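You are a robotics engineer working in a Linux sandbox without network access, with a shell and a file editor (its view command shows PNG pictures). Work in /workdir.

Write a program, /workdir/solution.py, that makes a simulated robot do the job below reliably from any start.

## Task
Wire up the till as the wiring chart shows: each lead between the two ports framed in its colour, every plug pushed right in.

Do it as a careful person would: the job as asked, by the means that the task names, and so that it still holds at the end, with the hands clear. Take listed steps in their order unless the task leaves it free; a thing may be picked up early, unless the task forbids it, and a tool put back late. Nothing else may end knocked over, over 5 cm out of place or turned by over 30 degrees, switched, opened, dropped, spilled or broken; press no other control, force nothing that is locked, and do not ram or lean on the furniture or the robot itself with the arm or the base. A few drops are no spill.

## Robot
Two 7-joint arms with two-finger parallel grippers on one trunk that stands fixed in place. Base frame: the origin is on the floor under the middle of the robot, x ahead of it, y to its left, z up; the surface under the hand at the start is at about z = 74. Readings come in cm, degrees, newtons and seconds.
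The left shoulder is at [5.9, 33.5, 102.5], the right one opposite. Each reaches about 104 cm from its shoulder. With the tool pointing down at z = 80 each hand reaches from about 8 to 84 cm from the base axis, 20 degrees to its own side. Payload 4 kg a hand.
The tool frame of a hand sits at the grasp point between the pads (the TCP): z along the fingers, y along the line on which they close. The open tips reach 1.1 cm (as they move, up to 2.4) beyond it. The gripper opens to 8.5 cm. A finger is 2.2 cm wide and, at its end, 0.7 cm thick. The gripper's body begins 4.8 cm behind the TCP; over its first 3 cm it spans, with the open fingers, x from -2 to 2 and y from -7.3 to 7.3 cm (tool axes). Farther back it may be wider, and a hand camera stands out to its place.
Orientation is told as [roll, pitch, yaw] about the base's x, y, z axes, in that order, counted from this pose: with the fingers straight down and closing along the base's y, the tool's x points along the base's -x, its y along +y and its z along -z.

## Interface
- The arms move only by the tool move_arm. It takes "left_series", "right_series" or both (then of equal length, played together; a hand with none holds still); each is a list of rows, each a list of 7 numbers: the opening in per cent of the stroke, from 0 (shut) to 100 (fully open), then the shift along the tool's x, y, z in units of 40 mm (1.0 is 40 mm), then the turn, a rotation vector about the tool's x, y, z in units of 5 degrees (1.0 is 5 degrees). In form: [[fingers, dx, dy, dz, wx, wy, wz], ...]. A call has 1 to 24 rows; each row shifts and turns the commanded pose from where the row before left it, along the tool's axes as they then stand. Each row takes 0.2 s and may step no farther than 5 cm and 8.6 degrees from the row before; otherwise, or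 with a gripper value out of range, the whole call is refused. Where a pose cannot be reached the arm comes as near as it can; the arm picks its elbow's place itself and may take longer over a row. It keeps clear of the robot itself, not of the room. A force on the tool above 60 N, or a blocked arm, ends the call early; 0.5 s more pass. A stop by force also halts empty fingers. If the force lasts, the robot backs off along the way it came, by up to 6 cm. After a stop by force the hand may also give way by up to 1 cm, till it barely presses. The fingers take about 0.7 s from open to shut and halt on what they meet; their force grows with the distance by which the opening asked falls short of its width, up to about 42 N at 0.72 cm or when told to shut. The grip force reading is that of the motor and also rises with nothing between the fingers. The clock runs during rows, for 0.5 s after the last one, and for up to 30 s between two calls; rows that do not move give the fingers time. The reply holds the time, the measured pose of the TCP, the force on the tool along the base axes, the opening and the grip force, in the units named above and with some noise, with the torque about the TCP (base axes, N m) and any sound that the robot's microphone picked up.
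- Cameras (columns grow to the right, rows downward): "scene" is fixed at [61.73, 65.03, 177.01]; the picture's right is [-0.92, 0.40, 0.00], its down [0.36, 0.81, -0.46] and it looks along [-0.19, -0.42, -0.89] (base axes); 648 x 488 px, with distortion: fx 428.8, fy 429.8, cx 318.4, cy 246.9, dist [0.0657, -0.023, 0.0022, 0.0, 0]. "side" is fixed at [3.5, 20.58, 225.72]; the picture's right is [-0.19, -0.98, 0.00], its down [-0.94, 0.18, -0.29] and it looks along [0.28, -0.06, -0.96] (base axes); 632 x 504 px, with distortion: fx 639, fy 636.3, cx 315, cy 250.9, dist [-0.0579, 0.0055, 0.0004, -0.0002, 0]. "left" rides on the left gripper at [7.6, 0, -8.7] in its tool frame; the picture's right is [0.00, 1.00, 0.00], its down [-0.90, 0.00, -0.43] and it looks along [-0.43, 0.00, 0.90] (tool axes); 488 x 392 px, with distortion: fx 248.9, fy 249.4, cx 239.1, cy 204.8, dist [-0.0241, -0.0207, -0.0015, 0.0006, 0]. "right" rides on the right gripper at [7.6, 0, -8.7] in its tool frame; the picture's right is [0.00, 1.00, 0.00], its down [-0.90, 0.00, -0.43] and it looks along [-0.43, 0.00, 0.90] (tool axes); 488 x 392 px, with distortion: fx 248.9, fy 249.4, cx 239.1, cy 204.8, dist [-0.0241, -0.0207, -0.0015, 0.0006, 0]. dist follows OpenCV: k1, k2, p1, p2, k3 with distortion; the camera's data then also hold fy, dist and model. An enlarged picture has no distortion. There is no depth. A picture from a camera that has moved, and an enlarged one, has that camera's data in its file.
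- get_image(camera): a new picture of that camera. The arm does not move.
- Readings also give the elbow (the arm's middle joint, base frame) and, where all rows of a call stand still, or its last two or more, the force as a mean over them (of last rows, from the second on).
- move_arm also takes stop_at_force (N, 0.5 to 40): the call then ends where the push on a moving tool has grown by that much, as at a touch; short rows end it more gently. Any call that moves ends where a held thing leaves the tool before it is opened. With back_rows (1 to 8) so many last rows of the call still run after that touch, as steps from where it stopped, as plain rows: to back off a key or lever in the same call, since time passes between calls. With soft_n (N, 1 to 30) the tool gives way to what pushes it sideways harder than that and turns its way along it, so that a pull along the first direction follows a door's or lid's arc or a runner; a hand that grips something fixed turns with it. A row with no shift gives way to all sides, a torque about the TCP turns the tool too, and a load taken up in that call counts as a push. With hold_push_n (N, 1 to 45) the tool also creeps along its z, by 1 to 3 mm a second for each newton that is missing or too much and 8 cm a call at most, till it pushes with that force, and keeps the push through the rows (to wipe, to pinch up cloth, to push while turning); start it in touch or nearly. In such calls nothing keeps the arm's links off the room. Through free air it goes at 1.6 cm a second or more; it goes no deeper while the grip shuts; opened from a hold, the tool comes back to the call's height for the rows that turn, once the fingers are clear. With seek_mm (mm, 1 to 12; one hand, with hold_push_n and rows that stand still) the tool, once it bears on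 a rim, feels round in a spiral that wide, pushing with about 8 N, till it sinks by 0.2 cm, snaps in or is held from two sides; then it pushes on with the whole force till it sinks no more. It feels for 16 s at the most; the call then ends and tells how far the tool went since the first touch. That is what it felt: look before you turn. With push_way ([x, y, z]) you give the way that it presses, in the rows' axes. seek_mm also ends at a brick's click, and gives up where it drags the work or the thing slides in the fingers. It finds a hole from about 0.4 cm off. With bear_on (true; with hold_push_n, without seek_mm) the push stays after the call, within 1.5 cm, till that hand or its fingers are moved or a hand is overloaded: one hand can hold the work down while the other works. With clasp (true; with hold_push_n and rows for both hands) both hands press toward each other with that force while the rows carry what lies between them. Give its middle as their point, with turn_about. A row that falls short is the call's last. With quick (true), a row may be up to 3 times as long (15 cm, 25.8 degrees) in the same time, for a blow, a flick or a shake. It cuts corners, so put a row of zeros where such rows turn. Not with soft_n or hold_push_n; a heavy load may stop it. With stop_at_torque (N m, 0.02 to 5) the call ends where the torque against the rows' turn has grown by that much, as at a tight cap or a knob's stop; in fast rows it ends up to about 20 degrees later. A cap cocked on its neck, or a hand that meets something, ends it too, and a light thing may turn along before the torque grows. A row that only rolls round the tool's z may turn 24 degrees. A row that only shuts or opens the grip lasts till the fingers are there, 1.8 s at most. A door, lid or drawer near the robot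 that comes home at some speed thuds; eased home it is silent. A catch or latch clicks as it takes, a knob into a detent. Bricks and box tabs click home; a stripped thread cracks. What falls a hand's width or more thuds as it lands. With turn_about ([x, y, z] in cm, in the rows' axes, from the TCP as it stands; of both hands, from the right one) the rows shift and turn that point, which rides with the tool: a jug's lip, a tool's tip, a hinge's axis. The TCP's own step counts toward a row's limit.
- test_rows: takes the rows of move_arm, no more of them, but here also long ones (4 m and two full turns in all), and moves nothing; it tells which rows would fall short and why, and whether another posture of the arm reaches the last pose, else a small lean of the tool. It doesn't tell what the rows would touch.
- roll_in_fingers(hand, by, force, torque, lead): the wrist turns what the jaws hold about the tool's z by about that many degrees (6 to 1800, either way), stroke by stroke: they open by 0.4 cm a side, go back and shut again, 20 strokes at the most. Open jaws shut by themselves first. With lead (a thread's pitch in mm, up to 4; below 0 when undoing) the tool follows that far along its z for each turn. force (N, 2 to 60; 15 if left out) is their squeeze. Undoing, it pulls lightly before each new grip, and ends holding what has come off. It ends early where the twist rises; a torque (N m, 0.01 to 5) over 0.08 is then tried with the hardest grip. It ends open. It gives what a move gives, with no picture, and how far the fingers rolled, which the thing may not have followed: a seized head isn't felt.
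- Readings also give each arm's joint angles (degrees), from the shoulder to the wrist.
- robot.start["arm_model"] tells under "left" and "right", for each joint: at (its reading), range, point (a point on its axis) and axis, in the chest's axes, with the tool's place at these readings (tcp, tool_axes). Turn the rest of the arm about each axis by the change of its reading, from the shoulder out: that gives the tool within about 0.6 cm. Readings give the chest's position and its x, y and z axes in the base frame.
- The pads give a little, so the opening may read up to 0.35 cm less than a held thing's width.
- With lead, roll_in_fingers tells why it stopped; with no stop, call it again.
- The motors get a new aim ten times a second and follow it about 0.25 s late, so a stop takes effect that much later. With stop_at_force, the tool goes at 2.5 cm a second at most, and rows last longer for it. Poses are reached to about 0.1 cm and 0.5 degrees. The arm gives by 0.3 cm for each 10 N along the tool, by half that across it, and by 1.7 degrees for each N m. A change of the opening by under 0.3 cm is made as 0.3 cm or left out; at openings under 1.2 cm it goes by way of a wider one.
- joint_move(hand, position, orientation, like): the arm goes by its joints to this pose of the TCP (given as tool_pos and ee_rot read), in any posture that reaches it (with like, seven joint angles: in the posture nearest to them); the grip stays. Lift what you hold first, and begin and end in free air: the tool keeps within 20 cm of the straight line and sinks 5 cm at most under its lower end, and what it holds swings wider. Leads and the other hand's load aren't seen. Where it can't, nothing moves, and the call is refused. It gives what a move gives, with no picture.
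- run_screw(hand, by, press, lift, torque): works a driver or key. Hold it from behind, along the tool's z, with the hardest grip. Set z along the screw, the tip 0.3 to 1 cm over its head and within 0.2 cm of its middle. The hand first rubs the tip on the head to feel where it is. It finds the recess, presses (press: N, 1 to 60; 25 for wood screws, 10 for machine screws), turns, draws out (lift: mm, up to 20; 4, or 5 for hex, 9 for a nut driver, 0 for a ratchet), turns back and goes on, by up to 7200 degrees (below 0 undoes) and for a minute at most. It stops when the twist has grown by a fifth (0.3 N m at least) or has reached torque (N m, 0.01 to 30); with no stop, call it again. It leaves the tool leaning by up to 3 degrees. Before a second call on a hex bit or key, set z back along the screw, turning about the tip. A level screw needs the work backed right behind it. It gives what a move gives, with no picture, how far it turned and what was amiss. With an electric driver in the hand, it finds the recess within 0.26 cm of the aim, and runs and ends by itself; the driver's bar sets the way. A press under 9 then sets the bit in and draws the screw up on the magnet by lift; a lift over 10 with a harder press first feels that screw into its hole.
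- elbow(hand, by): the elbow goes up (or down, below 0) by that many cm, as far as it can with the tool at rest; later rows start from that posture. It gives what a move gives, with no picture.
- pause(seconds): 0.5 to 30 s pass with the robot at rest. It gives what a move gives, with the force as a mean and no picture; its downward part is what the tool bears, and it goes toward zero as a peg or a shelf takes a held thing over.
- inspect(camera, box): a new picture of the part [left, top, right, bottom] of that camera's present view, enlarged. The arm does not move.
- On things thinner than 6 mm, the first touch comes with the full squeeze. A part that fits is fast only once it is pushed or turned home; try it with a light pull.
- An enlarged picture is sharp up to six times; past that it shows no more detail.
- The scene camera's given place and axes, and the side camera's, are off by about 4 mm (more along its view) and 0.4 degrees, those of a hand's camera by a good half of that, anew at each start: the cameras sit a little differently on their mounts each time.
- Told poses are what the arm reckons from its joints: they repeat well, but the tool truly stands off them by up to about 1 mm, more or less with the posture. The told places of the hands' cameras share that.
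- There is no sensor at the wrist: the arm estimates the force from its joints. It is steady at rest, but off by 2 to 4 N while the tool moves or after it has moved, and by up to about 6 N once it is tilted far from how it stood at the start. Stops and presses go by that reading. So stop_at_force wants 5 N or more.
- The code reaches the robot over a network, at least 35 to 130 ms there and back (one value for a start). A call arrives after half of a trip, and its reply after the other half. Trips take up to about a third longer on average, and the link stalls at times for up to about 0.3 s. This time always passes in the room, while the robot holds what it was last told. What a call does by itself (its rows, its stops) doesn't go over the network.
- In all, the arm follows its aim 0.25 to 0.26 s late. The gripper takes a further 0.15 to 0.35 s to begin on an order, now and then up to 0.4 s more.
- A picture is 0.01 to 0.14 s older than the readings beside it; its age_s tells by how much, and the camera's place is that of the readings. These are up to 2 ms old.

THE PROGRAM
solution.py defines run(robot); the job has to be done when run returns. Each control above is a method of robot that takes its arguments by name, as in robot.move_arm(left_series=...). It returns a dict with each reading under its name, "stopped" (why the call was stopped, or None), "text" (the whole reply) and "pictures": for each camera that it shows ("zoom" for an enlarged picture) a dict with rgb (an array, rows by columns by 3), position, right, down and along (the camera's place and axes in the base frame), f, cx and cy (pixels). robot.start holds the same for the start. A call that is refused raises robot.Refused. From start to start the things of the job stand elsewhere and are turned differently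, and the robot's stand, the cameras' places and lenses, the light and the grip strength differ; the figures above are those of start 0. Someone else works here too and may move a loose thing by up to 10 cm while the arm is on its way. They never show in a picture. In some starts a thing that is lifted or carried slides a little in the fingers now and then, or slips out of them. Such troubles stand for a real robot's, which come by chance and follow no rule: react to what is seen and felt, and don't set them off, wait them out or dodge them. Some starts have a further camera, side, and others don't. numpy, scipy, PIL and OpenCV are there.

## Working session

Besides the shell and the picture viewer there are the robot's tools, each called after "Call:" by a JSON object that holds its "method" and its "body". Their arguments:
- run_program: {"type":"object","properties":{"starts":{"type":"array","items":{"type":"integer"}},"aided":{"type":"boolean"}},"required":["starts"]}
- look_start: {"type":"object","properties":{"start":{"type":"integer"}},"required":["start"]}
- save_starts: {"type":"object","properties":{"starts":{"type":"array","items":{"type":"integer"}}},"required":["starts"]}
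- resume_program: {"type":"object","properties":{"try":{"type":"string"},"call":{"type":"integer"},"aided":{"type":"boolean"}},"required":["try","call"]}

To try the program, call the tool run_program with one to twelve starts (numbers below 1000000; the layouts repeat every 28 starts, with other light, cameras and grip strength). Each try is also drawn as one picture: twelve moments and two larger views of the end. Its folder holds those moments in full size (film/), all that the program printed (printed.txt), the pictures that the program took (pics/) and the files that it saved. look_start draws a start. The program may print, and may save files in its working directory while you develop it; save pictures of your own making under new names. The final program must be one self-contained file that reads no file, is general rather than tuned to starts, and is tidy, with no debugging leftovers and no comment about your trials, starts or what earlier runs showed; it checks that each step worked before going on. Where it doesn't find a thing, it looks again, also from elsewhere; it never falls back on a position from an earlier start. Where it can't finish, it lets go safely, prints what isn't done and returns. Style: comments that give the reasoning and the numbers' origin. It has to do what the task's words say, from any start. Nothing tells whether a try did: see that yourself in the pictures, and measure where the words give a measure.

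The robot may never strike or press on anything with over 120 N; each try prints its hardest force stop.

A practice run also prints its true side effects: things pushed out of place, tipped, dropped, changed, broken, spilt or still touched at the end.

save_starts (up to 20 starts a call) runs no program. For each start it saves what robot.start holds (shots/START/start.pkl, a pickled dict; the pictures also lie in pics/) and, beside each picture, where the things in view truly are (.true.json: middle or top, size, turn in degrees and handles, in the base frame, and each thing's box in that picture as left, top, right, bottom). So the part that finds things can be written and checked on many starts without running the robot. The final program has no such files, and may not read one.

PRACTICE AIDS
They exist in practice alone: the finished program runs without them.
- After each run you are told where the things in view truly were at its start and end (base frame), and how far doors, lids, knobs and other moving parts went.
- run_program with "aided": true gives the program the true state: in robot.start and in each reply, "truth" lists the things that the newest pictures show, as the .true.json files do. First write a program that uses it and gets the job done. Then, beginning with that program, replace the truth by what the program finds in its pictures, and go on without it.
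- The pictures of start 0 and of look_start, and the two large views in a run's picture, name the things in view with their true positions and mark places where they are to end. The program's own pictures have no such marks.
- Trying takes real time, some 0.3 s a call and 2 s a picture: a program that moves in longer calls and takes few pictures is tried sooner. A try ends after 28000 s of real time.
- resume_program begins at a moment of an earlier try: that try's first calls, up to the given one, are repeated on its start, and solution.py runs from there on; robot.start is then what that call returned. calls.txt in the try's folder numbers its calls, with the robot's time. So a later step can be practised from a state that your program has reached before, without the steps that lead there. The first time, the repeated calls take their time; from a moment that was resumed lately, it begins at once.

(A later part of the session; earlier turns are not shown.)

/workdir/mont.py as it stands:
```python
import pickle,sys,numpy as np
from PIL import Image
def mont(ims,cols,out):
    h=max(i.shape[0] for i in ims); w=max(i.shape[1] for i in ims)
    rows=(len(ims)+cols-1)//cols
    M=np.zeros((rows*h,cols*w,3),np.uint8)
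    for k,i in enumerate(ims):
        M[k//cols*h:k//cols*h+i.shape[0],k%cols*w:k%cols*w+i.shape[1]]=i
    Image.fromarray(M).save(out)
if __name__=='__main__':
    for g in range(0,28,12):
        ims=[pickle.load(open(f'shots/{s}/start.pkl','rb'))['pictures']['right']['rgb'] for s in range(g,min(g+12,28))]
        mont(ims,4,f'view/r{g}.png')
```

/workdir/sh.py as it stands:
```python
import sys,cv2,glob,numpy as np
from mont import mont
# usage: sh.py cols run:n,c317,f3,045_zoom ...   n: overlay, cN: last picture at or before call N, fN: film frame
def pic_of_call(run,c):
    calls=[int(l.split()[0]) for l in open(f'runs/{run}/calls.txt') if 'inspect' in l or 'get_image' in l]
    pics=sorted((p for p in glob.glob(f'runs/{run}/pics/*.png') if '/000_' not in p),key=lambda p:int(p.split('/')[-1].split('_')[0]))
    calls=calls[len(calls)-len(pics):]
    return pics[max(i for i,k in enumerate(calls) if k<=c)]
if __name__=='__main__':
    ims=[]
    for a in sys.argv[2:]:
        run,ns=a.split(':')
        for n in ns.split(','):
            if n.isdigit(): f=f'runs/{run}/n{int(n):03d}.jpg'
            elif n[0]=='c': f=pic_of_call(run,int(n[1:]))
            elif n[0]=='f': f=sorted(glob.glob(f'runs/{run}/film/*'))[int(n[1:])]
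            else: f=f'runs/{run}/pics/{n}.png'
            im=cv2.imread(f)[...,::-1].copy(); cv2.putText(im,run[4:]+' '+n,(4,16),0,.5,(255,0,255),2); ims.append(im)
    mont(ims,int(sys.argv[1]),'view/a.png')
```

View /workdir/view/a.png

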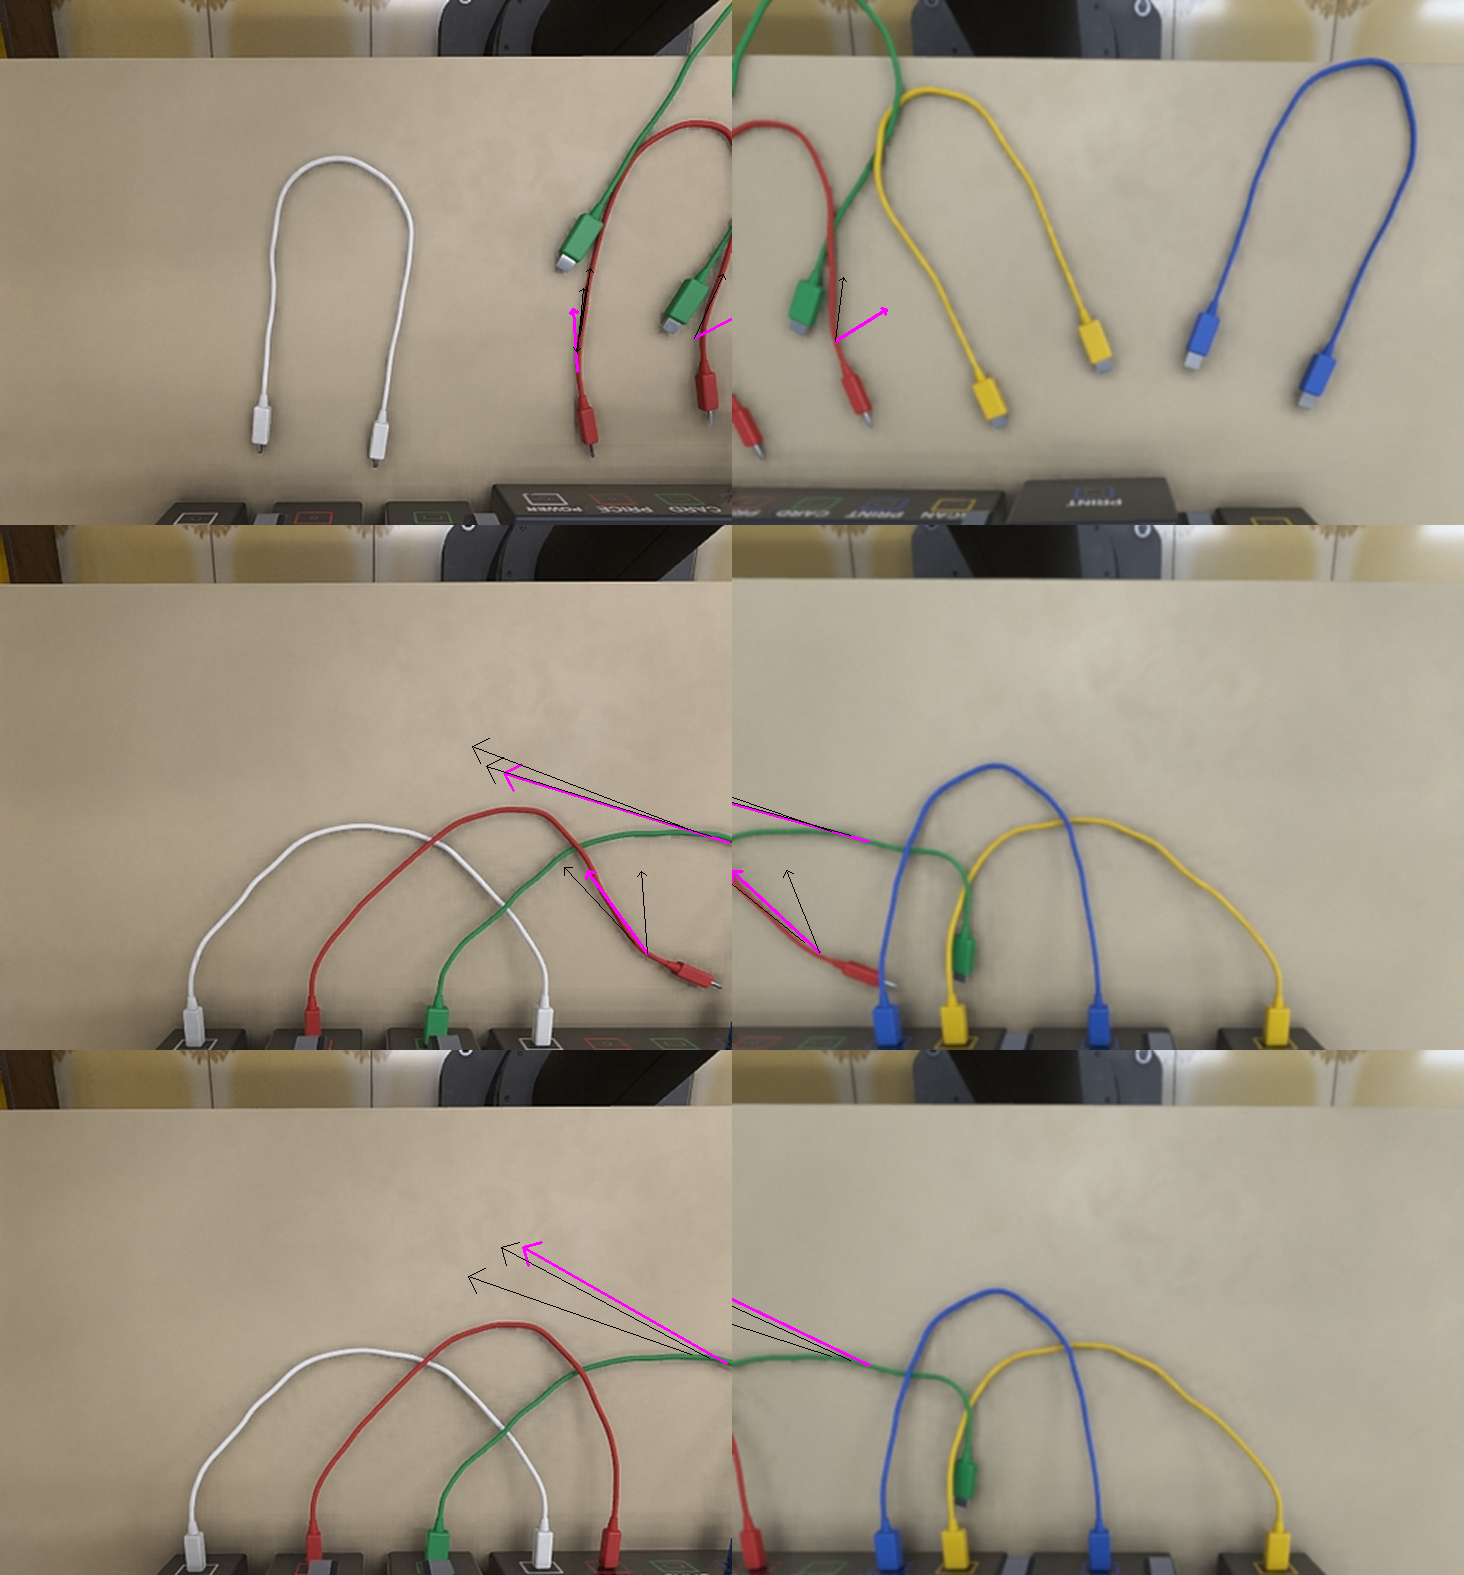

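Call:
{"method": "run_program", "body": {"starts": [1,5,10,12,14,17,22,11,21,25,2,3], "aided": true}}

```text
start 1: the program ran to its end; ended at 958 s after 742 calls; force stops 0; side effects: none; picture: runs/020_start1/film.png
truly, at the start (base frame, cm): yellow lead middle [33.1, 2.3, 74.4]; yellow plug middle [47.0, 3.2, 74.5], turned -69.0 degrees; yellow plug middle [42.3, 11.8, 74.5], turned -67.0 degrees; blue lead middle [31.2, 29.1, 74.3]; blue plug middle [41.8, 20.4, 74.7], turned -108.0 degrees; blue plug middle [44.9, 29.9, 74.7], turned -108.0 degrees; green lead middle [26.4, -8.7, 74.4]; green plug middle [39.6, -10.6, 74.5], turned -116.0 degrees; green plug middle [34.9, -19.5, 74.5], turned -118.0 degrees; red lead middle [35.7, -13.3, 74.4]; red plug middle [46.9, -7.6, 74.6], turned -74.0 degrees; red plug middle [49.8, -17.2, 74.6], turned -73.0 degrees; white lead middle [37.5, -38.1, 74.3]; white plug middle [50.7, -34.9, 74.6], turned -98.0 degrees; white plug middle [49.3, -44.8, 74.6], turned -98.0 degrees; receipt printer middle [60.4, 12.1, 79.9], turned -88.0 degrees
truly, at the end (base frame, cm): yellow lead middle [47.3, 9.3, 76.0]; yellow plug middle [54.9, 0.7, 78.0], turned -88.0 degrees; yellow plug middle [54.9, 26.5, 78.0], turned -90.0 degrees; blue lead middle [42.8, 3.6, 76.0]; blue plug middle [55.1, -4.6, 78.0], turned -92.0 degrees; blue plug middle [55.1, 12.3, 78.0], turned -88.0 degrees; green lead middle [46.3, -14.9, 76.8]; green plug middle [54.9, -10.1, 78.0], turned -92.0 degrees; green plug middle [54.9, -30.4, 78.0], turned -92.0 degrees; red lead middle [43.9, -26.7, 76.0]; red plug middle [55.2, -15.7, 78.0], turned -90.0 degrees; red plug middle [55.2, -40.3, 78.0], turned -90.0 degrees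; white lead middle [38.8, -18.2, 75.6]; white plug middle [54.9, -21.2, 77.9], turned -90.0 degrees; white plug middle [35.8, -31.7, 78.1], turned -146.0 degrees; battery unit middle [40.5, -38.5, 77.6], turned -146.0 degrees
Not done: no plug was seen right in at the white port at y = -50; no plug was seen right in at the white port at y = -21.

start 5: the program ran to its end; ended at 771 s after 653 calls; force stops 0; side effects: none; picture: runs/020_start5/film.png
truly, at the start (base frame, cm): yellow lead middle [42.2, 16.5, 74.3]; yellow plug middle [55.7, 15.0, 74.5], turned -75.0 degrees; yellow plug middle [53.1, 24.6, 74.5], turned -75.0 degrees; blue lead middle [37.7, 34.6, 74.3]; blue plug middle [51.3, 36.7, 74.7], turned -60.0 degrees; blue plug middle [46.3, 45.4, 74.7], turned -60.0 degrees; green lead middle [33.3, -10.7, 74.3]; green plug middle [45.2, -4.8, 74.6], turned -89.0 degrees; green plug middle [46.5, -15.3, 74.6], turned -88.0 degrees; red lead middle [41.4, -10.2, 74.4]; red plug middle [49.1, 1.3, 74.6], turned -56.0 degrees; red plug middle [54.7, -7.0, 74.6], turned -53.0 degrees; white lead middle [40.5, -13.6, 74.4]; white plug middle [54.3, -14.5, 74.7], turned -112.0 degrees; white plug middle [49.6, -23.2, 74.6], turned -115.0 degrees; card terminal middle [68.0, -15.5, 77.6], turned -90.0 degrees
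truly, at the end (base frame, cm): yellow lead middle [49.4, 26.5, 76.0]; yellow plug middle [59.9, 16.0, 77.9], turned -91.0 degrees; yellow plug middle [59.9, 40.6, 78.0], turned -88.0 degrees; blue lead middle [48.2, 20.3, 75.8]; blue plug middle [60.1, 10.5, 78.0], turned -91.0 degrees; blue plug middle [60.1, 28.5, 78.0], turned -90.0 degrees; green lead middle [48.1, -5.0, 75.9]; green plug middle [59.9, 5.0, 77.9], turned -89.0 degrees; green plug middle [59.9, -15.4, 78.1], turned -91.0 degrees; red lead middle [50.3, -11.4, 77.1]; red plug middle [60.2, -0.5, 78.0], turned -90.0 degrees; red plug middle [58.4, -24.7, 78.0], turned -94.0 degrees; white lead middle [50.0, -18.0, 75.9]; white plug middle [59.9, -6.0, 78.1], turned -89.0 degrees; white plug middle [60.1, -32.9, 78.0], turned -125.0 degrees; price display middle [66.3, -25.3, 84.4], turned -94.0 degrees
All ten plugs were seen to be right in.

start 10: the program ran to its end; ended at 668 s after 543 calls; force stops 0; side effects: none; picture: runs/020_start10/film.png
truly, at the start (base frame, cm): yellow lead middle [46.2, -0.2, 74.5]; yellow plug middle [60.1, -0.3, 74.5], turned -70.0 degrees; yellow plug middle [55.6, 9.4, 74.6], turned -67.0 degrees; blue lead middle [36.3, 22.7, 74.2]; blue plug middle [48.5, 16.4, 74.7], turned -96.0 degrees; blue plug middle [49.5, 26.3, 74.7], turned -96.0 degrees; green lead middle [44.8, -34.3, 74.3]; green plug middle [54.1, -24.4, 74.5], turned -65.0 degrees; green plug middle [58.3, -33.5, 74.5], turned -65.0 degrees; red lead middle [45.5, 1.5, 74.3]; red plug middle [59.1, 4.1, 74.6], turned -96.0 degrees; red plug middle [57.2, -5.5, 74.6], turned -101.0 degrees; white lead middle [42.1, -43.1, 74.4]; white plug middle [54.6, -37.8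, 74.7], turned -90.0 degrees; white plug middle [54.9, -47.9, 74.6], turned -89.0 degrees; receipt printer middle [71.3, 14.0, 79.9], turned -92.0 degrees
truly, at the end (base frame, cm): yellow lead middle [53.9, 14.7, 76.1]; yellow plug middle [64.9, 1.9, 78.0], turned -91.0 degrees; yellow plug middle [64.9, 27.5, 78.1], turned -90.0 degrees; blue lead middle [52.9, 5.6, 75.9]; blue plug middle [65.0, -3.5, 78.0], turned -92.0 degrees; blue plug middle [65.1, 14.0, 78.0], turned -91.0 degrees; green lead middle [53.1, -19.9, 75.7]; green plug middle [64.8, -9.2, 78.0], turned -87.0 degrees; green plug middle [64.9, -29.8, 78.0], turned -92.0 degrees; red lead middle [53.8, -27.4, 76.0]; red plug middle [65.0, -14.6, 78.0], turned -90.0 degrees; red plug middle [65.1, -40.3, 78.0], turned -90.0 degrees; white lead middle [54.3, -34.6, 75.9]; white plug middle [64.7, -20.1, 78.0], turned -89.0 degrees; white plug middle [64.7, -49.6, 78.0], turned -98.0 degrees; receipt printer middle [73.1, 13.9, 79.9], turned -90.0 degrees
All ten plugs were seen to be right in.

start 12: the program ran to its end; ended at 1080 s after 885 calls; force stops 0; side effects: none; picture: runs/020_start12/film.png
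truly, at the start (base frame, cm): yellow lead middle [43.8, 21.3, 74.3]; yellow plug middle [55.6, 13.9, 74.5], turned -98.0 degrees; yellow plug middle [56.7, 23.8, 74.5], turned -98.0 degrees; blue lead middle [45.1, 23.4, 74.4]; blue plug middle [58.6, 17.9, 74.7], turned -88.0 degrees; blue plug middle [57.1, 28.0, 74.7], turned -98.0 degrees; green lead middle [36.8, -8.8, 74.5]; green plug middle [48.4, -1.6, 74.5], turned -80.0 degrees; green plug middle [50.1, -11.3, 74.6], turned -81.0 degrees; red lead middle [42.9, -1.9, 74.3]; red plug middle [55.5, 3.9, 74.6], turned -87.0 degrees; red plug middle [56.1, -6.1, 74.6], turned -87.0 degrees; white lead middle [36.7, -15.8, 74.2]; white plug middle [50.1, -17.9, 74.6], turned -120.0 degrees; white plug middle [45.0, -26.6, 74.6], turned -119.0 degrees; receipt printer middle [73.0, 23.5, 79.9], turned -90.0 degrees
truly, at the end (base frame, cm): yellow lead middle [52.9, 23.4, 75.9]; yellow plug middle [63.2, 10.4, 78.0], turned -97.0 degrees; yellow plug middle [64.9, 35.2, 77.9], turned -90.0 degrees; blue lead middle [52.2, 15.7, 75.9]; blue plug middle [62.8, 5.0, 78.0], turned -98.0 degrees; blue plug middle [65.1, 23.5, 78.0], turned -91.0 degrees; green lead middle [52.1, -12.2, 75.7]; green plug middle [61.9, -0.5, 78.0], turned -96.0 degrees; green plug middle [64.9, -20.5, 78.0], turned -90.0 degrees; red lead middle [52.1, -17.6, 76.0]; red plug middle [61.4, -6.0, 78.0], turned -97.0 degrees; red plug middle [65.1, -30.4, 78.0], turned -91.0 degrees; white lead middle [48.7, -25.8, 75.5]; white plug middle [60.5, -11.3, 78.1], turned -97.0 degrees; white plug middle [55.9, -40.8, 77.9], turned -88.0 degrees; price display middle [73.1, -30.4, 84.4], turned -90.0 degrees
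Not done: no plug was seen right in at the white port at y = -40; no plug was seen right in at the white port at y = -11.

start 14: the program ran to its end; ended at 1192 s after 949 calls; force stops 0; side effects: none; picture: runs/020_start14/film.png
truly, at the start (base frame, cm): yellow lead middle [46.6, 7.1, 74.3]; yellow plug middle [59.8, 3.8, 74.5], turned -82.0 degrees; yellow plug middle [58.4, 13.7, 74.5], turned -82.0 degrees; blue lead middle [50.9, 27.6, 74.3]; blue plug middle [64.6, 27.4, 74.7], turned -69.0 degrees; blue plug middle [61.1, 36.8, 74.7], turned -69.0 degrees; green lead middle [46.2, -10.1, 74.3]; green plug middle [59.2, -6.3, 74.5], turned -88.0 degrees; green plug middle [58.3, -16.1, 74.5], turned -95.0 degrees; red lead middle [49.7, -9.0, 74.4]; red plug middle [60.5, -1.7, 74.6], turned -82.0 degrees; red plug middle [64.1, -11.4, 74.6], turned -81.0 degrees; white lead middle [50.2, -46.0, 74.3]; white plug middle [59.6, -36.2, 74.6], turned -65.0 degrees; white plug middle [63.8, -45.2, 74.6], turned -65.0 degrees
truly, at the end (base frame, cm): yellow lead middle [58.9, 15.6, 76.0]; yellow plug middle [69.2, 5.3, 77.9], turned -98.0 degrees; yellow plug middle [69.5, 30.0, 78.0], turned -80.0 degrees; blue lead middle [57.5, 10.1, 76.0]; blue plug middle [68.9, -0.3, 78.0], turned -98.0 degrees; blue plug middle [70.1, 18.5, 78.0], turned -90.0 degrees; green lead middle [57.3, -15.6, 75.8]; green plug middle [68.1, -5.8, 78.0], turned -94.0 degrees; green plug middle [69.9, -25.5, 78.0], turned -90.0 degrees; red lead middle [57.6, -23.6, 76.0]; red plug middle [67.8, -11.3, 78.0], turned -95.0 degrees; red plug middle [70.1, -35.6, 78.0], turned -91.0 degrees; white lead middle [47.6, -17.6, 75.8]; white plug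 middle [66.8, -16.8, 78.1], turned -95.0 degrees; white plug middle [43.2, -31.0, 78.1], turned -121.0 degrees; battery unit middle [50.3, -35.1, 77.6], turned -121.0 degrees
Not done: no plug was seen right in at the white port at y = -46; no plug was seen right in at the white port at y = -17.

start 17: the program ran to its end; ended at 682 s after 531 calls; force stops 0; side effects: none; picture: runs/020_start17/film.png
truly, at the start (base frame, cm): yellow lead middle [31.7, 1.8, 74.2]; yellow plug middle [45.3, 1.7, 74.5], turned -69.0 degrees; yellow plug middle [41.7, 11.1, 74.5], turned -69.0 degrees; blue lead middle [29.6, 24.3, 74.1]; blue plug middle [41.3, 17.1, 74.7], turned -100.0 degrees; blue plug middle [43.1, 26.9, 74.7], turned -100.0 degrees; green lead middle [38.8, -26.4, 74.4]; green plug middle [46.6, -15.3, 74.5], turned -57.0 degrees; green plug middle [52.1, -23.7, 74.5], turned -57.0 degrees; red lead middle [43.0, 7.2, 74.6]; red plug middle [56.4, 4.7, 74.6], turned -122.0 degrees; red plug middle [51.2, -3.8, 74.6], turned -122.0 degrees; white lead middle [32.2, -34.3, 74.3]; white plug middle [42.1, -24.9, 74.6], turned -68.0 degrees; white plug middle [45.8, -34.2, 74.6], turned -68.0 degrees; card terminal middle [68.0, -20.5, 77.6], turned -90.0 degrees
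truly, at the end (base frame, cm): yellow lead middle [48.8, 23.6, 76.0]; yellow plug middle [59.9, 11.0, 78.0], turned -91.0 degrees; yellow plug middle [59.9, 36.3, 78.0], turned -86.0 degrees; blue lead middle [48.0, 15.0, 75.8]; blue plug middle [60.1, 5.5, 78.0], turned -90.0 degrees; blue plug middle [60.1, 24.0, 78.0], turned -91.0 degrees; green lead middle [48.2, -10.4, 75.8]; green plug middle [59.9, 0.0, 78.0], turned -90.0 degrees; green plug middle [59.9, -20.5, 78.0], turned -90.0 degrees; red lead middle [48.8, -17.9, 76.2]; red plug middle [60.2, -5.5, 78.0], turned -90.0 degrees; red plug middle [60.2, -30.3, 78.0], turned -90.0 degrees; white lead middle [49.6, -25.4, 76.0]; white plug middle [60.0, -11.0, 78.0], turned -89.0 degrees; white plug middle [60.0, -39.9, 78.0], turned -91.0 degrees; price display middle [68.1, -30.3, 84.4], turned -90.0 degrees
All ten plugs were seen to be right in.

start 22: the program ran to its end; ended at 1092 s after 872 calls; force stops 0; side effects: none; picture: runs/020_start22/film.png
truly, at the start (base frame, cm): yellow lead middle [43.6, 7.1, 74.3]; yellow plug middle [56.2, 1.9, 74.5], turned -91.0 degrees; yellow plug middle [56.3, 11.9, 74.5], turned -91.0 degrees; blue lead middle [40.9, 13.5, 74.4]; blue plug middle [53.7, 8.5, 74.7], turned -91.0 degrees; blue plug middle [53.7, 18.4, 74.7], turned -90.0 degrees; green lead middle [38.7, -9.3, 74.4]; green plug middle [52.3, -9.7, 74.6], turned -110.0 degrees; green plug middle [48.5, -18.5, 74.6], turned -111.0 degrees; red lead middle [48.2, -11.5, 74.3]; red plug middle [60.3, -4.9, 74.6], turned -83.0 degrees; red plug middle [61.7, -14.8, 74.6], turned -82.0 degrees; white lead middle [43.6, -43.2, 74.3]; white plug middle [56.0, -37.6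, 74.6], turned -88.0 degrees; white plug middle [56.4, -47.6, 74.6], turned -88.0 degrees; receipt printer middle [70.5, 13.5, 79.9], turned -87.0 degrees
truly, at the end (base frame, cm): yellow lead middle [53.1, 13.7, 76.1]; yellow plug middle [64.6, 1.5, 78.0], turned -97.0 degrees; yellow plug middle [64.5, 25.6, 78.0], turned -83.0 degrees; blue lead middle [52.4, 4.9, 75.8]; blue plug middle [64.3, -4.0, 78.0], turned -96.0 degrees; blue plug middle [65.1, 13.5, 78.0], turned -88.0 degrees; green lead middle [52.5, -19.5, 75.9]; green plug middle [63.5, -9.5, 78.0], turned -94.0 degrees; green plug middle [64.9, -29.9, 78.0], turned -93.0 degrees; red lead middle [52.9, -27.7, 76.1]; red plug middle [63.1, -14.9, 78.0], turned -95.0 degrees; red plug middle [65.1, -40.3, 78.0], turned -90.0 degrees; white lead middle [46.3, -30.2, 75.3]; white plug middle [62.4, -20.4, 77.9], turned -95.0 degrees; white plug middle [49.3, -45.9, 78.0], turned -104.0 degrees; battery unit middle [57.2, -48.1, 77.6], turned -106.0 degrees
Not done: no plug was seen right in at the white port at y = -50; no plug was seen right in at the white port at y = -21.

start 11: the program ran to its end; ended at 721 s after 588 calls; force stops 0; side effects: none; picture: runs/020_start11/film.png
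truly, at the start (base frame, cm): yellow lead middle [38.8, 0.7, 74.3]; yellow plug middle [51.8, -3.2, 74.5], turned -85.0 degrees; yellow plug middle [51.0, 6.7, 74.5], turned -85.0 degrees; blue lead middle [37.5, 23.3, 74.3]; blue plug middle [51.1, 25.4, 74.7], turned -60.0 degrees; blue plug middle [46.1, 34.0, 74.7], turned -60.0 degrees; green lead middle [34.5, -15.4, 74.3]; green plug middle [44.4, -6.1, 74.5], turned -68.0 degrees; green plug middle [48.1, -15.4, 74.5], turned -68.0 degrees; red lead middle [41.3, -1.5, 74.5]; red plug middle [54.7, 1.2, 74.6], turned -101.0 degrees; red plug middle [52.8, -8.6, 74.6], turned -101.0 degrees; white lead middle [31.6, -32.8, 74.2]; white plug middle [45.1, -31.7, 74.6], turned -107.0 degrees; white plug middle [42.2, -41.3, 74.6], turned -107.0 degrees; card terminal middle [68.0, -25.5, 77.6], turned -90.0 degrees
truly, at the end (base frame, cm): yellow lead middle [48.8, 18.3, 75.9]; yellow plug middle [59.9, 6.4, 78.0], turned -90.0 degrees; yellow plug middle [59.7, 31.7, 78.0], turned -91.0 degrees; blue lead middle [48.8, 12.4, 76.2]; blue plug middle [60.1, 0.9, 78.0], turned -90.0 degrees; blue plug middle [60.1, 18.8, 78.0], turned -92.0 degrees; green lead middle [48.2, -15.4, 75.8]; green plug middle [59.9, -4.7, 78.0], turned -86.0 degrees; green plug middle [59.9, -25.5, 78.0], turned -90.0 degrees; red lead middle [48.8, -22.7, 76.1]; red plug middle [60.1, -10.1, 78.0], turned -90.0 degrees; red plug middle [60.2, -35.3, 78.0], turned -90.0 degrees; white lead middle [49.7, -30.2, 75.8]; white plug middle [59.9, -15.6, 78.0], turned -89.0 degrees; white plug middle [59.9, -45.1, 78.0], turned -92.0 degrees; price display middle [68.1, -35.3, 84.4], turned -90.0 degrees
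All ten plugs were seen to be right in.

start 21: the program ran to its end; ended at 727 s after 644 calls; force stops 0; side effects: none; picture: runs/020_start21/film.png
truly, at the start (base frame, cm): yellow lead middle [40.3, 4.5, 74.3]; yellow plug middle [54.5, 5.2, 74.6], turned -62.0 degrees; yellow plug middle [47.7, 16.4, 74.5], turned -59.0 degrees; blue lead middle [35.9, 27.8, 74.3]; blue plug middle [48.5, 22.3, 74.7], turned -92.0 degrees; blue plug middle [48.9, 32.3, 74.7], turned -92.0 degrees; green lead middle [40.8, -1.0, 74.4]; green plug middle [55.5, -5.0, 74.5], turned -122.0 degrees; green plug middle [46.6, -11.1, 74.5], turned -115.0 degrees; red lead middle [41.2, 5.7, 74.6]; red plug middle [54.1, 10.0, 74.6], turned -92.0 degrees; red plug middle [54.1, 0.1, 74.7], turned -92.0 degrees; white lead middle [40.7, -27.6, 74.3]; white plug middle [53.6, -23.5, 74.6], turned -94.0 degrees; white plug middle [52.9, -33.5, 74.6], turned -94.0 degrees; price display middle [68.0, -25.3, 84.4], turned -90.0 degrees
truly, at the end (base frame, cm): yellow lead middle [52.0, 21.3, 78.1]; yellow plug middle [50.6, 4.0, 75.1], turned -74.0 degrees; yellow plug middle [59.7, 39.8, 78.0], turned -84.0 degrees; blue lead middle [49.0, 19.4, 78.9]; blue plug middle [60.1, 10.5, 78.0], turned -91.0 degrees; blue plug middle [60.1, 28.4, 78.0], turned -90.0 degrees; green lead middle [49.3, -6.2, 75.4]; green plug middle [59.9, 5.0, 78.0], turned 90.0 degrees; green plug middle [59.9, -15.5, 77.9], turned -90.0 degrees; red lead middle [49.2, -11.2, 75.9]; red plug middle [60.1, -0.5, 78.0], turned -90.0 degrees; red plug middle [60.2, -25.3, 78.0], turned -91.0 degrees; white lead middle [49.8, -21.2, 75.8]; white plug middle [59.9, -6.1, 78.0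], turned -88.0 degrees; white plug middle [59.8, -36.4, 77.9], turned -94.0 degrees; receipt printer middle [68.1, 28.5, 79.9], turned -90.0 degrees
Not done: no plug was seen right in at the yellow port at y = 16.

start 25: the program ran to its end; ended at 1209 s after 945 calls; force stops 0; side effects: none; picture: runs/020_start25/film.png
truly, at the start (base frame, cm): yellow lead middle [31.6, 3.9, 74.4]; yellow plug middle [44.8, 1.5, 74.5], turned -83.0 degrees; yellow plug middle [43.1, 11.2, 74.5], turned -82.0 degrees; blue lead middle [30.9, 30.4, 74.3]; blue plug middle [44.3, 33.7, 74.7], turned -55.0 degrees; blue plug middle [38.5, 41.9, 74.7], turned -55.0 degrees; green lead middle [28.7, -19.9, 74.3]; green plug middle [38.7, -10.7, 74.5], turned -69.0 degrees; green plug middle [42.3, -20.1, 74.5], turned -69.0 degrees; red lead middle [31.8, 2.7, 74.4]; red plug middle [45.5, 6.0, 74.6], turned -91.0 degrees; red plug middle [43.7, -3.9, 74.6], turned -96.0 degrees; white lead middle [30.6, -33.0, 74.3]; white plug middle [44.2, -31.9, 74.6], turned -107.0 degrees; white plug middle [41.3, -41.4, 74.6], turned -107.0 degrees; card terminal middle [58.0, -20.5, 77.6], turned -90.0 degrees
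truly, at the end (base frame, cm): yellow lead middle [38.6, 23.3, 76.0]; yellow plug middle [49.9, 11.0, 78.0], turned -91.0 degrees; yellow plug middle [49.6, 36.6, 78.0], turned -82.0 degrees; blue lead middle [37.9, 14.6, 75.8]; blue plug middle [50.1, 5.5, 78.0], turned -92.0 degrees; blue plug middle [50.1, 23.5, 78.0], turned -88.0 degrees; green lead middle [38.6, -10.7, 75.6]; green plug middle [49.9, 0.0, 78.0], turned -91.0 degrees; green plug middle [49.9, -20.5, 78.0], turned -90.0 degrees; red lead middle [39.1, -16.1, 76.3]; red plug middle [50.2, -5.6, 78.0], turned -90.0 degrees; red plug middle [50.2, -30.3, 78.0], turned -91.0 degrees; white lead middle [34.5, -16.9, 75.7]; white plug middle [49.9, -11.1, 78.1], turned -89.0 degrees; white plug middle [31.0, -27.4, 78.0], turned -128.0 degrees; battery unit middle [37.5, -32.6, 77.6], turned -129.0 degrees
Not done: no plug was seen right in at the white port at y = -40.

start 2: the program ran to its end; ended at 757 s after 647 calls; force stops 0; side effects: none; picture: runs/020_start2/film.png
truly, at the start (base frame, cm): yellow lead middle [32.0, 14.2, 74.2]; yellow plug middle [43.6, 7.1, 74.6], turned -100.0 degrees; yellow plug middle [45.3, 17.1, 74.5], turned -100.0 degrees; blue lead middle [37.4, 30.0, 74.3]; blue plug middle [49.0, 22.6, 74.7], turned -101.0 degrees; blue plug middle [50.9, 32.4, 74.7], turned -101.0 degrees; green lead middle [42.1, -17.1, 74.3]; green plug middle [52.6, -8.4, 74.5], turned -72.0 degrees; green plug middle [55.6, -17.9, 74.5], turned -72.0 degrees; red lead middle [39.1, 2.7, 74.3]; red plug middle [51.1, 9.7, 74.6], turned -82.0 degrees; red plug middle [52.7, -0.2, 74.6], turned -81.0 degrees; white lead middle [40.5, -35.6, 74.3]; white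 plug middle [48.1, -24.3, 74.6], turned -56.0 degrees; white plug middle [53.8, -32.6, 74.6], turned -56.0 degrees; card terminal middle [68.0, -15.5, 77.6], turned -90.0 degrees
truly, at the end (base frame, cm): yellow lead middle [49.4, 23.6, 76.7]; yellow plug middle [59.9, 16.4, 77.9], turned -90.0 degrees; yellow plug middle [59.4, 39.2, 78.0], turned -69.0 degrees; blue lead middle [47.9, 20.6, 76.0]; blue plug middle [60.1, 11.0, 78.0], turned -91.0 degrees; blue plug middle [60.1, 28.5, 78.0], turned -90.0 degrees; green lead middle [48.2, -5.5, 75.7]; green plug middle [59.9, 5.4, 78.0], turned -88.0 degrees; green plug middle [59.9, -15.4, 77.9], turned -91.0 degrees; red lead middle [48.9, -12.8, 76.0]; red plug middle [60.2, -0.1, 78.0], turned -90.0 degrees; red plug middle [60.2, -25.3, 78.0], turned -90.0 degrees; white lead middle [49.9, -20.7, 75.9]; white plug middle [60.0, -5.6, 78.0], turned -89.0 degrees; white plug middle [59.9, -35.9, 78.0], turned -92.0 degrees; price display middle [68.1, -25.3, 84.4], turned -90.0 degrees
All ten plugs were seen to be right in.

start 3: the program ran to its end; ended at 948 s after 787 calls; force stops 0; side effects: none; picture: runs/020_start3/film.png
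truly, at the start (base frame, cm): yellow lead middle [34.2, 15.9, 74.3]; yellow plug middle [43.8, 6.2, 74.5], turned -112.0 degrees; yellow plug middle [47.6, 15.4, 74.5], turned -111.0 degrees; blue lead middle [39.2, 42.8, 74.3]; blue plug middle [51.8, 37.2, 74.7], turned -93.0 degrees; blue plug middle [52.3, 47.2, 74.7], turned -93.0 degrees; green lead middle [41.8, -9.6, 74.3]; green plug middle [55.3, -8.7, 74.5], turned -108.0 degrees; green plug middle [52.3, -18.3, 74.5], turned -108.0 degrees; red lead middle [39.7, 15.6, 74.4]; red plug middle [51.6, 21.8, 74.6], turned -89.0 degrees; red plug middle [53.5, 10.9, 74.6], turned -87.0 degrees; white lead middle [39.9, -34.9, 74.3]; white plug middle [51.4, -27.6, 74.6], turned -79.0 degrees; white plug middle [53.3, -37.5, 74.6], turned -79.0 degrees; card terminal middle [67.4, -15.5, 77.6], turned -90.0 degrees
truly, at the end (base frame, cm): yellow lead middle [48.8, 28.5, 76.0]; yellow plug middle [59.4, 15.0, 78.0], turned -94.0 degrees; yellow plug middle [59.9, 41.8, 78.0], turned -86.0 degrees; blue lead middle [47.6, 19.5, 75.8]; blue plug middle [59.3, 9.5, 78.0], turned -95.0 degrees; blue plug middle [60.1, 28.9, 78.0], turned -89.0 degrees; green lead middle [47.6, -5.7, 75.6]; green plug middle [58.7, 4.0, 78.0], turned -94.0 degrees; green plug middle [59.9, -15.5, 77.9], turned -90.0 degrees; red lead middle [47.8, -13.7, 76.1]; red plug middle [58.5, -1.5, 78.0], turned -93.0 degrees; red plug middle [60.1, -25.4, 78.0], turned -90.0 degrees; white lead middle [47.9, -22.3, 75.3]; white plug middle [57.2, -6.5, 74.8], turned -74.0 degrees; white plug middle [59.8, -35.0, 77.9], turned -90.0 degrees; receipt printer middle [68.1, 28.9, 79.9], turned -90.0 degrees
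Not done: no plug was seen right in at the white port at y = -7.
```

```bash
cd /workdir; cp -r src src_v3a; grep -E "==|TROUBLE|~|Error|find again" runs/020_start1/log.txt | grep -v "None \['heard: snap'\]" | cut -c1-150 | head -60
```

```text
[43] == white ('right', -12.0, True) [ 51.   -45.28  74.6    0.     0.   -12.  ] [ 56.32 -49.78  78.13   0.     0.     0.08] 
[61] TROUBLE the right arm fell short 
[67] == drag white [ 57.3  -51.58  74.6    0.     0.   -12.  ] hidden False hooks {} grips 0 first False 
[79]    ~ move_arm stopped in row 2 (right hand): the force on the tool changed by as much as was asked; the commanded pose now lies on the row's line
[92] == white ('right', -12.0, True) [ 48.78 -51.98  74.6    0.     0.     6.  ] [ 56.47 -50.01  77.95   0.     0.     0.16] 
[97] == drag white [ 48.78 -51.98  74.6    0.     0.     6.  ] hidden False hooks {} grips 12 first False 
[110] TROUBLE the fingers did not close on the white cord alone 
[117] == white ('right', -12.0, True) [ 52.95 -35.01  74.6    0.     0.    12.  ] [ 54.73 -21.5   78.02   0.     0.    -0.2 ] 
[162]    ~ move_arm stopped in row 1 (right hand): the force on the tool changed by as much as was asked; the commanded pose now lies on the row's lin
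[163]    ~ move_arm stopped in row 1 (right hand): the force on the tool changed by as much as was asked; the commanded pose now lies on the row's lin
[166] TROUBLE the right arm stopped: stopped in row 1 (right hand): the force on the tool changed by as much as was asked; the commanded pose now lies
[173] == white ('right', -12.0, True) [ 48.94 -52.14  74.6    0.     0.     0.  ] [ 56.47 -50.01  77.95   0.     0.     0.16] 
[183]    ~ move_arm stopped in row 1 (right hand): the force on the tool changed by as much as was asked; the commanded pose now lies on the row's lin
[184]    ~ move_arm stopped in row 1 (right hand): the force on the tool changed by as much as was asked; the commanded pose now lies on the row's lin
[187] TROUBLE the right arm stopped: stopped in row 1 (right hand): the force on the tool changed by as much as was asked; the commanded pose now lies
[194] == yellow ('left', -12.0, True) [48.41  3.55 74.39  0.    0.   18.  ] [56.31  0.75 77.86  0.    0.   -0.38] 
[236] == blue ('left', -12.0, True) [ 43.31  19.81  74.54   0.     0.   -18.  ] [56.28 -4.85 77.95  0.    0.   -1.36] 
[278] == blue ('left', -12.0, True) [46.19 28.52 74.54  0.    0.   66.  ] [53.82 11.93 77.93  0.    0.    1.64] 
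[329] == red ('right', -12.0, True) [ 50.96 -16.85  74.55   0.     0.    18.  ] [ 56.29 -40.2   78.09   0.     0.     0.14] 
[374] == red ('right', -12.0, True) [47.38 -7.12 74.44  0.    0.   72.  ] [ 56.47 -15.6   77.82   0.     0.    -0.61] 
[417] == green ('right', -12.0, True) [ 40.91 -12.23  74.39   0.     0.   -48.  ] [ 56.65 -10.25  77.91   0.     0.     0.21] 
[462] == green ('right', -12.0, True) [ 36.11 -20.93  74.5    0.     0.   -48.  ] [ 56.26 -30.5   78.1    0.     0.     0.1 ] 
[500] == drag white [ 48.94 -51.99  74.6    0.     0.     0.  ] hidden False hooks {} grips 12 first True 
[511]    ~ move_arm stopped in row 1 (right hand): the force on the tool changed by as much as was asked; the commanded pose now lies on the row's lin
[513]    ~ move_arm stopped in row 2 (right hand): the force on the tool changed by as much as was asked; the commanded pose now lies on the row's lin
[526] == yellow ('left', -12.0, True) [43.34 12.69 74.39  0.    0.   60.  ] [56.36 26.39 78.06  0.    0.   -0.25] 
[569] == white ('right', -12.0, True) [ 43.54 -50.64  74.6    0.     0.     0.  ] [ 56.47 -50.01  77.95   0.     0.     0.16] 
[578] == drag white [ 46.24 -48.99  74.6    0.     0.     0.03] hidden False hooks {} grips 12 first False 
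[603] == white ('right', -12.0, True) [ 40.1  -46.05  74.6    0.     0.   -24.  ] [ 56.47 -50.01  77.95   0.     0.     0.16] 
[608] == drag white [ 40.1  -46.05  74.6    0.     0.   -24.  ] hidden False hooks {} grips 12 first False 
[621]    ~ move_arm stopped in row 3 (right hand): the force on the tool changed by as much as was asked; the commanded pose now lies on the row's lin
[634] == white ('right', -12.0, True) [ 38.97 -41.39  74.6    0.     0.   -30.  ] [ 56.47 -50.01  77.95   0.     0.     0.16] 
[639] == drag white [ 38.97 -41.39  74.6    0.     0.   -30.  ] hidden False hooks {} grips 12 first False 
[651]    ~ move_arm stopped in row 1 (right hand): the force on the tool changed by as much as was asked; the commanded pose now lies on the row's lin
[653]    ~ move_arm stopped in row 2 (right hand): the force on the tool changed by as much as was asked; the commanded pose now lies on the row's lin
[666] == white ('right', -12.0, True) [ 37.23 -37.19  74.6    0.     0.   -36.  ] [ 56.47 -50.01  77.95   0.     0.     0.16] 
[675] == drag white [ 40.   -39.33  74.6    0.     0.   -45.31] hidden False hooks {} grips 12 first False 
[687]    ~ move_arm stopped in row 1 (right hand): the force on the tool changed by as much as was asked; the commanded pose now lies on the row's lin
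[701] == white ('right', -12.0, True) [ 36.26 -32.33  74.6    0.     0.   -48.  ] [ 56.47 -50.01  77.95   0.     0.     0.16] 
[709]    ~ move_arm stopped in row 3 (right hand): the force on the tool changed by as much as was asked; the commanded pose now lies on the row's lin
[714]    ~ move_arm stopped in row 1 (right hand): the force on the tool changed by as much as was asked; the commanded pose now lies on the row's lin
[715]    ~ move_arm stopped in row 1 (right hand): the force on the tool changed by as much as was asked; the commanded pose now lies on the row's lin
[718] TROUBLE the right arm stopped: stopped in row 1 (right hand): the force on the tool changed by as much as was asked; the commanded pose now lies
```

```bash
cd /workdir && sed -n '/^\[43\]/,/^\[70\]/p' runs/020_start1/log.txt | cut -c1-220 | head -12; for s in 12 14 22 25 3 5; do echo "--- $s"; grep -E "TROUBLE|Error" runs/020_start$s/log.txt | cut -c1-60 | head -4; done; sed -n '54,63p' runs/020_start1/calls.txt | cut -c1-200
```

```text
[43] == white ('right', -12.0, True) [ 51.   -45.28  74.6    0.     0.   -12.  ] [ 56.32 -49.78  78.13   0.     0.     0.08] 
[48] close white [ 50.89 -45.03  74.6    0.     0.    -7.47] 1.00 moved 0.27 4.53 [np.float64(0.0), np.float64(0.0), np.float64(0.0), np.float64(0.0)]  #16
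[52] grasp white 2.30 None gap 1.32 [ 2.  -1.5  0.3] dz -0.00 [-1.78  0.14 -0.05] covered 0.000  #17
[57] held 1.28 slid [-0.96 -0.02 -0.  ] truth [ 1.74 -0.11  0.1 ] tilt 90 yaw 0.1  #18
[57] gap port [ 0.15 -0.23  0.    0.    0.    0.09] 0.80  #19
[58]    ~ move_arm None ['heard: snap'] 
[61] TROUBLE the right arm fell short 
[67] survey 2 w(57,-52,-12|1.1|48) w(53,-35,18|1.1|46) g(36,-21,-30|0.9|15) r(51,-17,18|1.2|47) g(41,-12,-30|1.2|20) r(48,-7,18|1.2|48) y(48,4,18|1.1|47) y(44,12,24|1.0|47) b(43,20,-18|1.0|47) b(46,29,-18|1.0|48)  #20
[67] costs w-52:1.2 w-35:1.7 r-17:3.8 r-7:23.6 g-21:4.6 g-12:9.4ry b20:3.7 b29:24.1 y4:2.1g y12:4.4g 
[67] == drag white [ 57.3  -51.58  74.6    0.     0.   -12.  ] hidden False hooks {} grips 0 first False 
[73] pinch right 0 [ 49.65 -51.19  74.51   0.     0.    -2.67] [ 49.71 -49.93  74.51   0.     0.     3.33] goal [ 40.66 -50.77  74.51   0.     0.    -2.67] 0.00  #21
[77] pinched 0.29 [ 1.2 -2.6  2.2] 
--- 12
[71] TROUBLE the right arm fell short 
[119] TROUBLE the fingers did not close on the white cord al
[262] TROUBLE the right arm fell short 
[284] TROUBLE the right arm stopped: stopped in row 1 (right
--- 14
[67] TROUBLE the right arm fell short 
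[168] TROUBLE the fingers did not close on the white cord al
[274] TROUBLE the right arm fell short 
[296] TROUBLE the right arm stopped: stopped in row 1 (right
--- 22
[101] TROUBLE the right arm fell short 
[117] TROUBLE the right arm fell short 
[171] TROUBLE the fingers did not close on the white cord al
[219] TROUBLE the right arm fell short 
--- 25
[100] TROUBLE the right arm fell short 
[149] TROUBLE the fingers did not close on the white cord al
[215] TROUBLE the right arm fell short 
[237] TROUBLE the right arm stopped: stopped in row 1 (right
--- 3
[197] TROUBLE the right arm fell short 
[225] TROUBLE the right arm stopped: stopped in row 1 (right
[249] TROUBLE the right arm stopped: stopped in row 1 (right
[273] TROUBLE the right arm stopped: stopped in row 1 (right
--- 5
[191] TROUBLE a white port is not to be found 
[475] TROUBLE the fingers did not close on the green plug al
[500] TROUBLE the right arm stopped: stopped in row 1 (right
[546] TROUBLE the right arm stopped: stopped in row 1 (right
54 63.2 s move_arm
55 67.2 s move_arm
56 71.4 s move_arm
57 71.5 s inspect
58 73.4 s move_arm
59 74.5 s move_arm
60 76.9 s move_arm
61 78.4 s move_arm
62 78.5 s test_rows
63 81.0 s move_arm
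```

```bash
cd /workdir && cat > an.py <<'EOF'
import re,sys,glob,numpy as np
from collections import defaultdict
np.set_printoptions(precision=2,suppress=True,linewidth=200)
G=defaultdict(list)
for f in sorted(glob.glob(f'runs/{sys.argv[1]}_start*/log.txt')):
    col=None
    for l in open(f):
        m=re.match(r'\[\d+\] grasp (\w+) .*dz \S+ \[([^\]]*)\]',l)
        if m: col=m[1]; g=float(m[2].split()[0]); n=l.split('#')[-1].strip()
        m=re.match(r'\[\d+\] held \S+ slid \[([^\]]*)\] truth \[([^\]]*)\] tilt (\S+) yaw (\S+)\s+#(\d+)',l)
        if m and g is not None: G[col].append((f.split('start')[1].split('/')[0]+':'+m[5],g,float(m[1].split()[0]),*map(float,m[2].split()),float(m[3]),float(m[4]))); g=None
for c,v in G.items():
    A=np.array([x[1:] for x in v]); err=A[:,2]-A[:,1]
    print(c,len(v),'grasp off',np.percentile(A[:,0],[5,50,95]),'x err after',np.percentile(err,[5,50,95]),'y',np.percentile(A[:,3],[5,50,95]),'z',np.percentile(A[:,4],[5,50,95]),'tilt',A[:,5].min(),A[:,5].max())
    for x,e in zip(v,err):
        if abs(e)>.3 or abs(x[2])>.25 or abs(x[5])>.25: print('    ',x)
EOF
python an.py 020 | cut -c1-200 | head -70; python sh.py 4 020_start1:17,18 020_start5:17,18 020_start10:17,18 020_start17:17,18
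```

```text
white 28 grasp off [-1.86 -0.1   0.01] x err after [-0.02  1.85  3.52] y [-0.21 -0.03  0.15] z [-0.08  0.06  0.23] tilt 78.0 94.0
     ('1:18', -1.78, -0.96, 1.74, -0.11, 0.1, 90.0, 0.1)
     ('1:28', 0.01, -1.8, -0.07, -0.0, 0.11, 90.0, -0.1)
     ('10:18', -0.06, -1.78, 0.11, -0.04, -0.13, 90.0, -0.0)
     ('12:20', -1.72, -1.86, 1.66, -0.21, -0.05, 92.0, -0.4)
     ('12:47', -0.17, -1.8, 0.08, 0.04, -0.09, 90.0, -0.3)
     ('14:20', -1.75, -1.18, 1.83, 0.14, -0.0, 90.0, -0.1)
     ('14:51', -1.85, -1.5, 2.01, -0.08, 0.08, 90.0, -0.3)
     ('17:18', -1.85, 1.8, 1.86, -0.11, 0.01, 90.0, 0.3)
     ('2:19', -0.05, -1.8, 0.14, -0.03, 0.12, 90.0, -0.1)
     ('21:46', -1.88, -0.95, 2.01, -0.21, 0.06, 90.0, 0.1)
     ('21:55', -0.07, 0.02, 0.08, -0.01, 0.27, 80.0, 0.5)
     ('22:26', -1.8, -0.89, 1.76, -0.07, 0.11, 90.0, 0.2)
     ('22:41', -1.73, -1.21, 1.72, 0.3, 0.11, 90.0, -0.2)
     ('25:25', -1.77, -1.09, 1.78, -0.11, 0.06, 90.0, 0.1)
     ('25:42', -1.81, -1.13, 1.78, -0.2, 0.05, 90.0, 0.1)
     ('25:49', -0.01, -1.79, 0.04, -0.01, 0.16, 86.0, 0.6)
     ('25:106', -1.86, -1.79, 1.88, -0.15, 0.06, 90.0, -0.2)
     ('25:122', -0.01, 0.05, -0.0, -0.02, 0.36, 78.0, 0.2)
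     ('3:41', -0.01, -1.8, -0.06, 0.0, 0.02, 94.0, -0.5)
     ('5:32', -1.84, -0.96, 1.82, 0.16, -0.02, 90.0, -0.4)
yellow 23 grasp off [-0.08  0.    0.07] x err after [-0.06  0.01  0.14] y [-0.1  -0.01  0.06] z [-0.05  0.08  0.17] tilt 88.0 93.0
blue 24 grasp off [-0.11  0.01  0.08] x err after [-0.06  0.04  0.22] y [-0.07 -0.01  0.1 ] z [-0.1   0.05  0.16] tilt 87.0 95.0
red 24 grasp off [-0.12 -0.06  0.01] x err after [-0.02  0.07  0.19] y [-0.06  0.    0.1 ] z [-0.05  0.04  0.15] tilt 84.0 94.0
     ('10:53', -0.4, 0.02, 0.05, 0.0, 0.29, 84.0, 0.7)
     ('14:85', -0.08, 0.03, 0.35, -0.03, 0.03, 90.0, -0.3)
green 24 grasp off [-0.09 -0.02  0.04] x err after [-0.04  0.09  0.22] y [-0.07  0.01  0.08] z [-0.04  0.06  0.13] tilt 87.0 93.0
```

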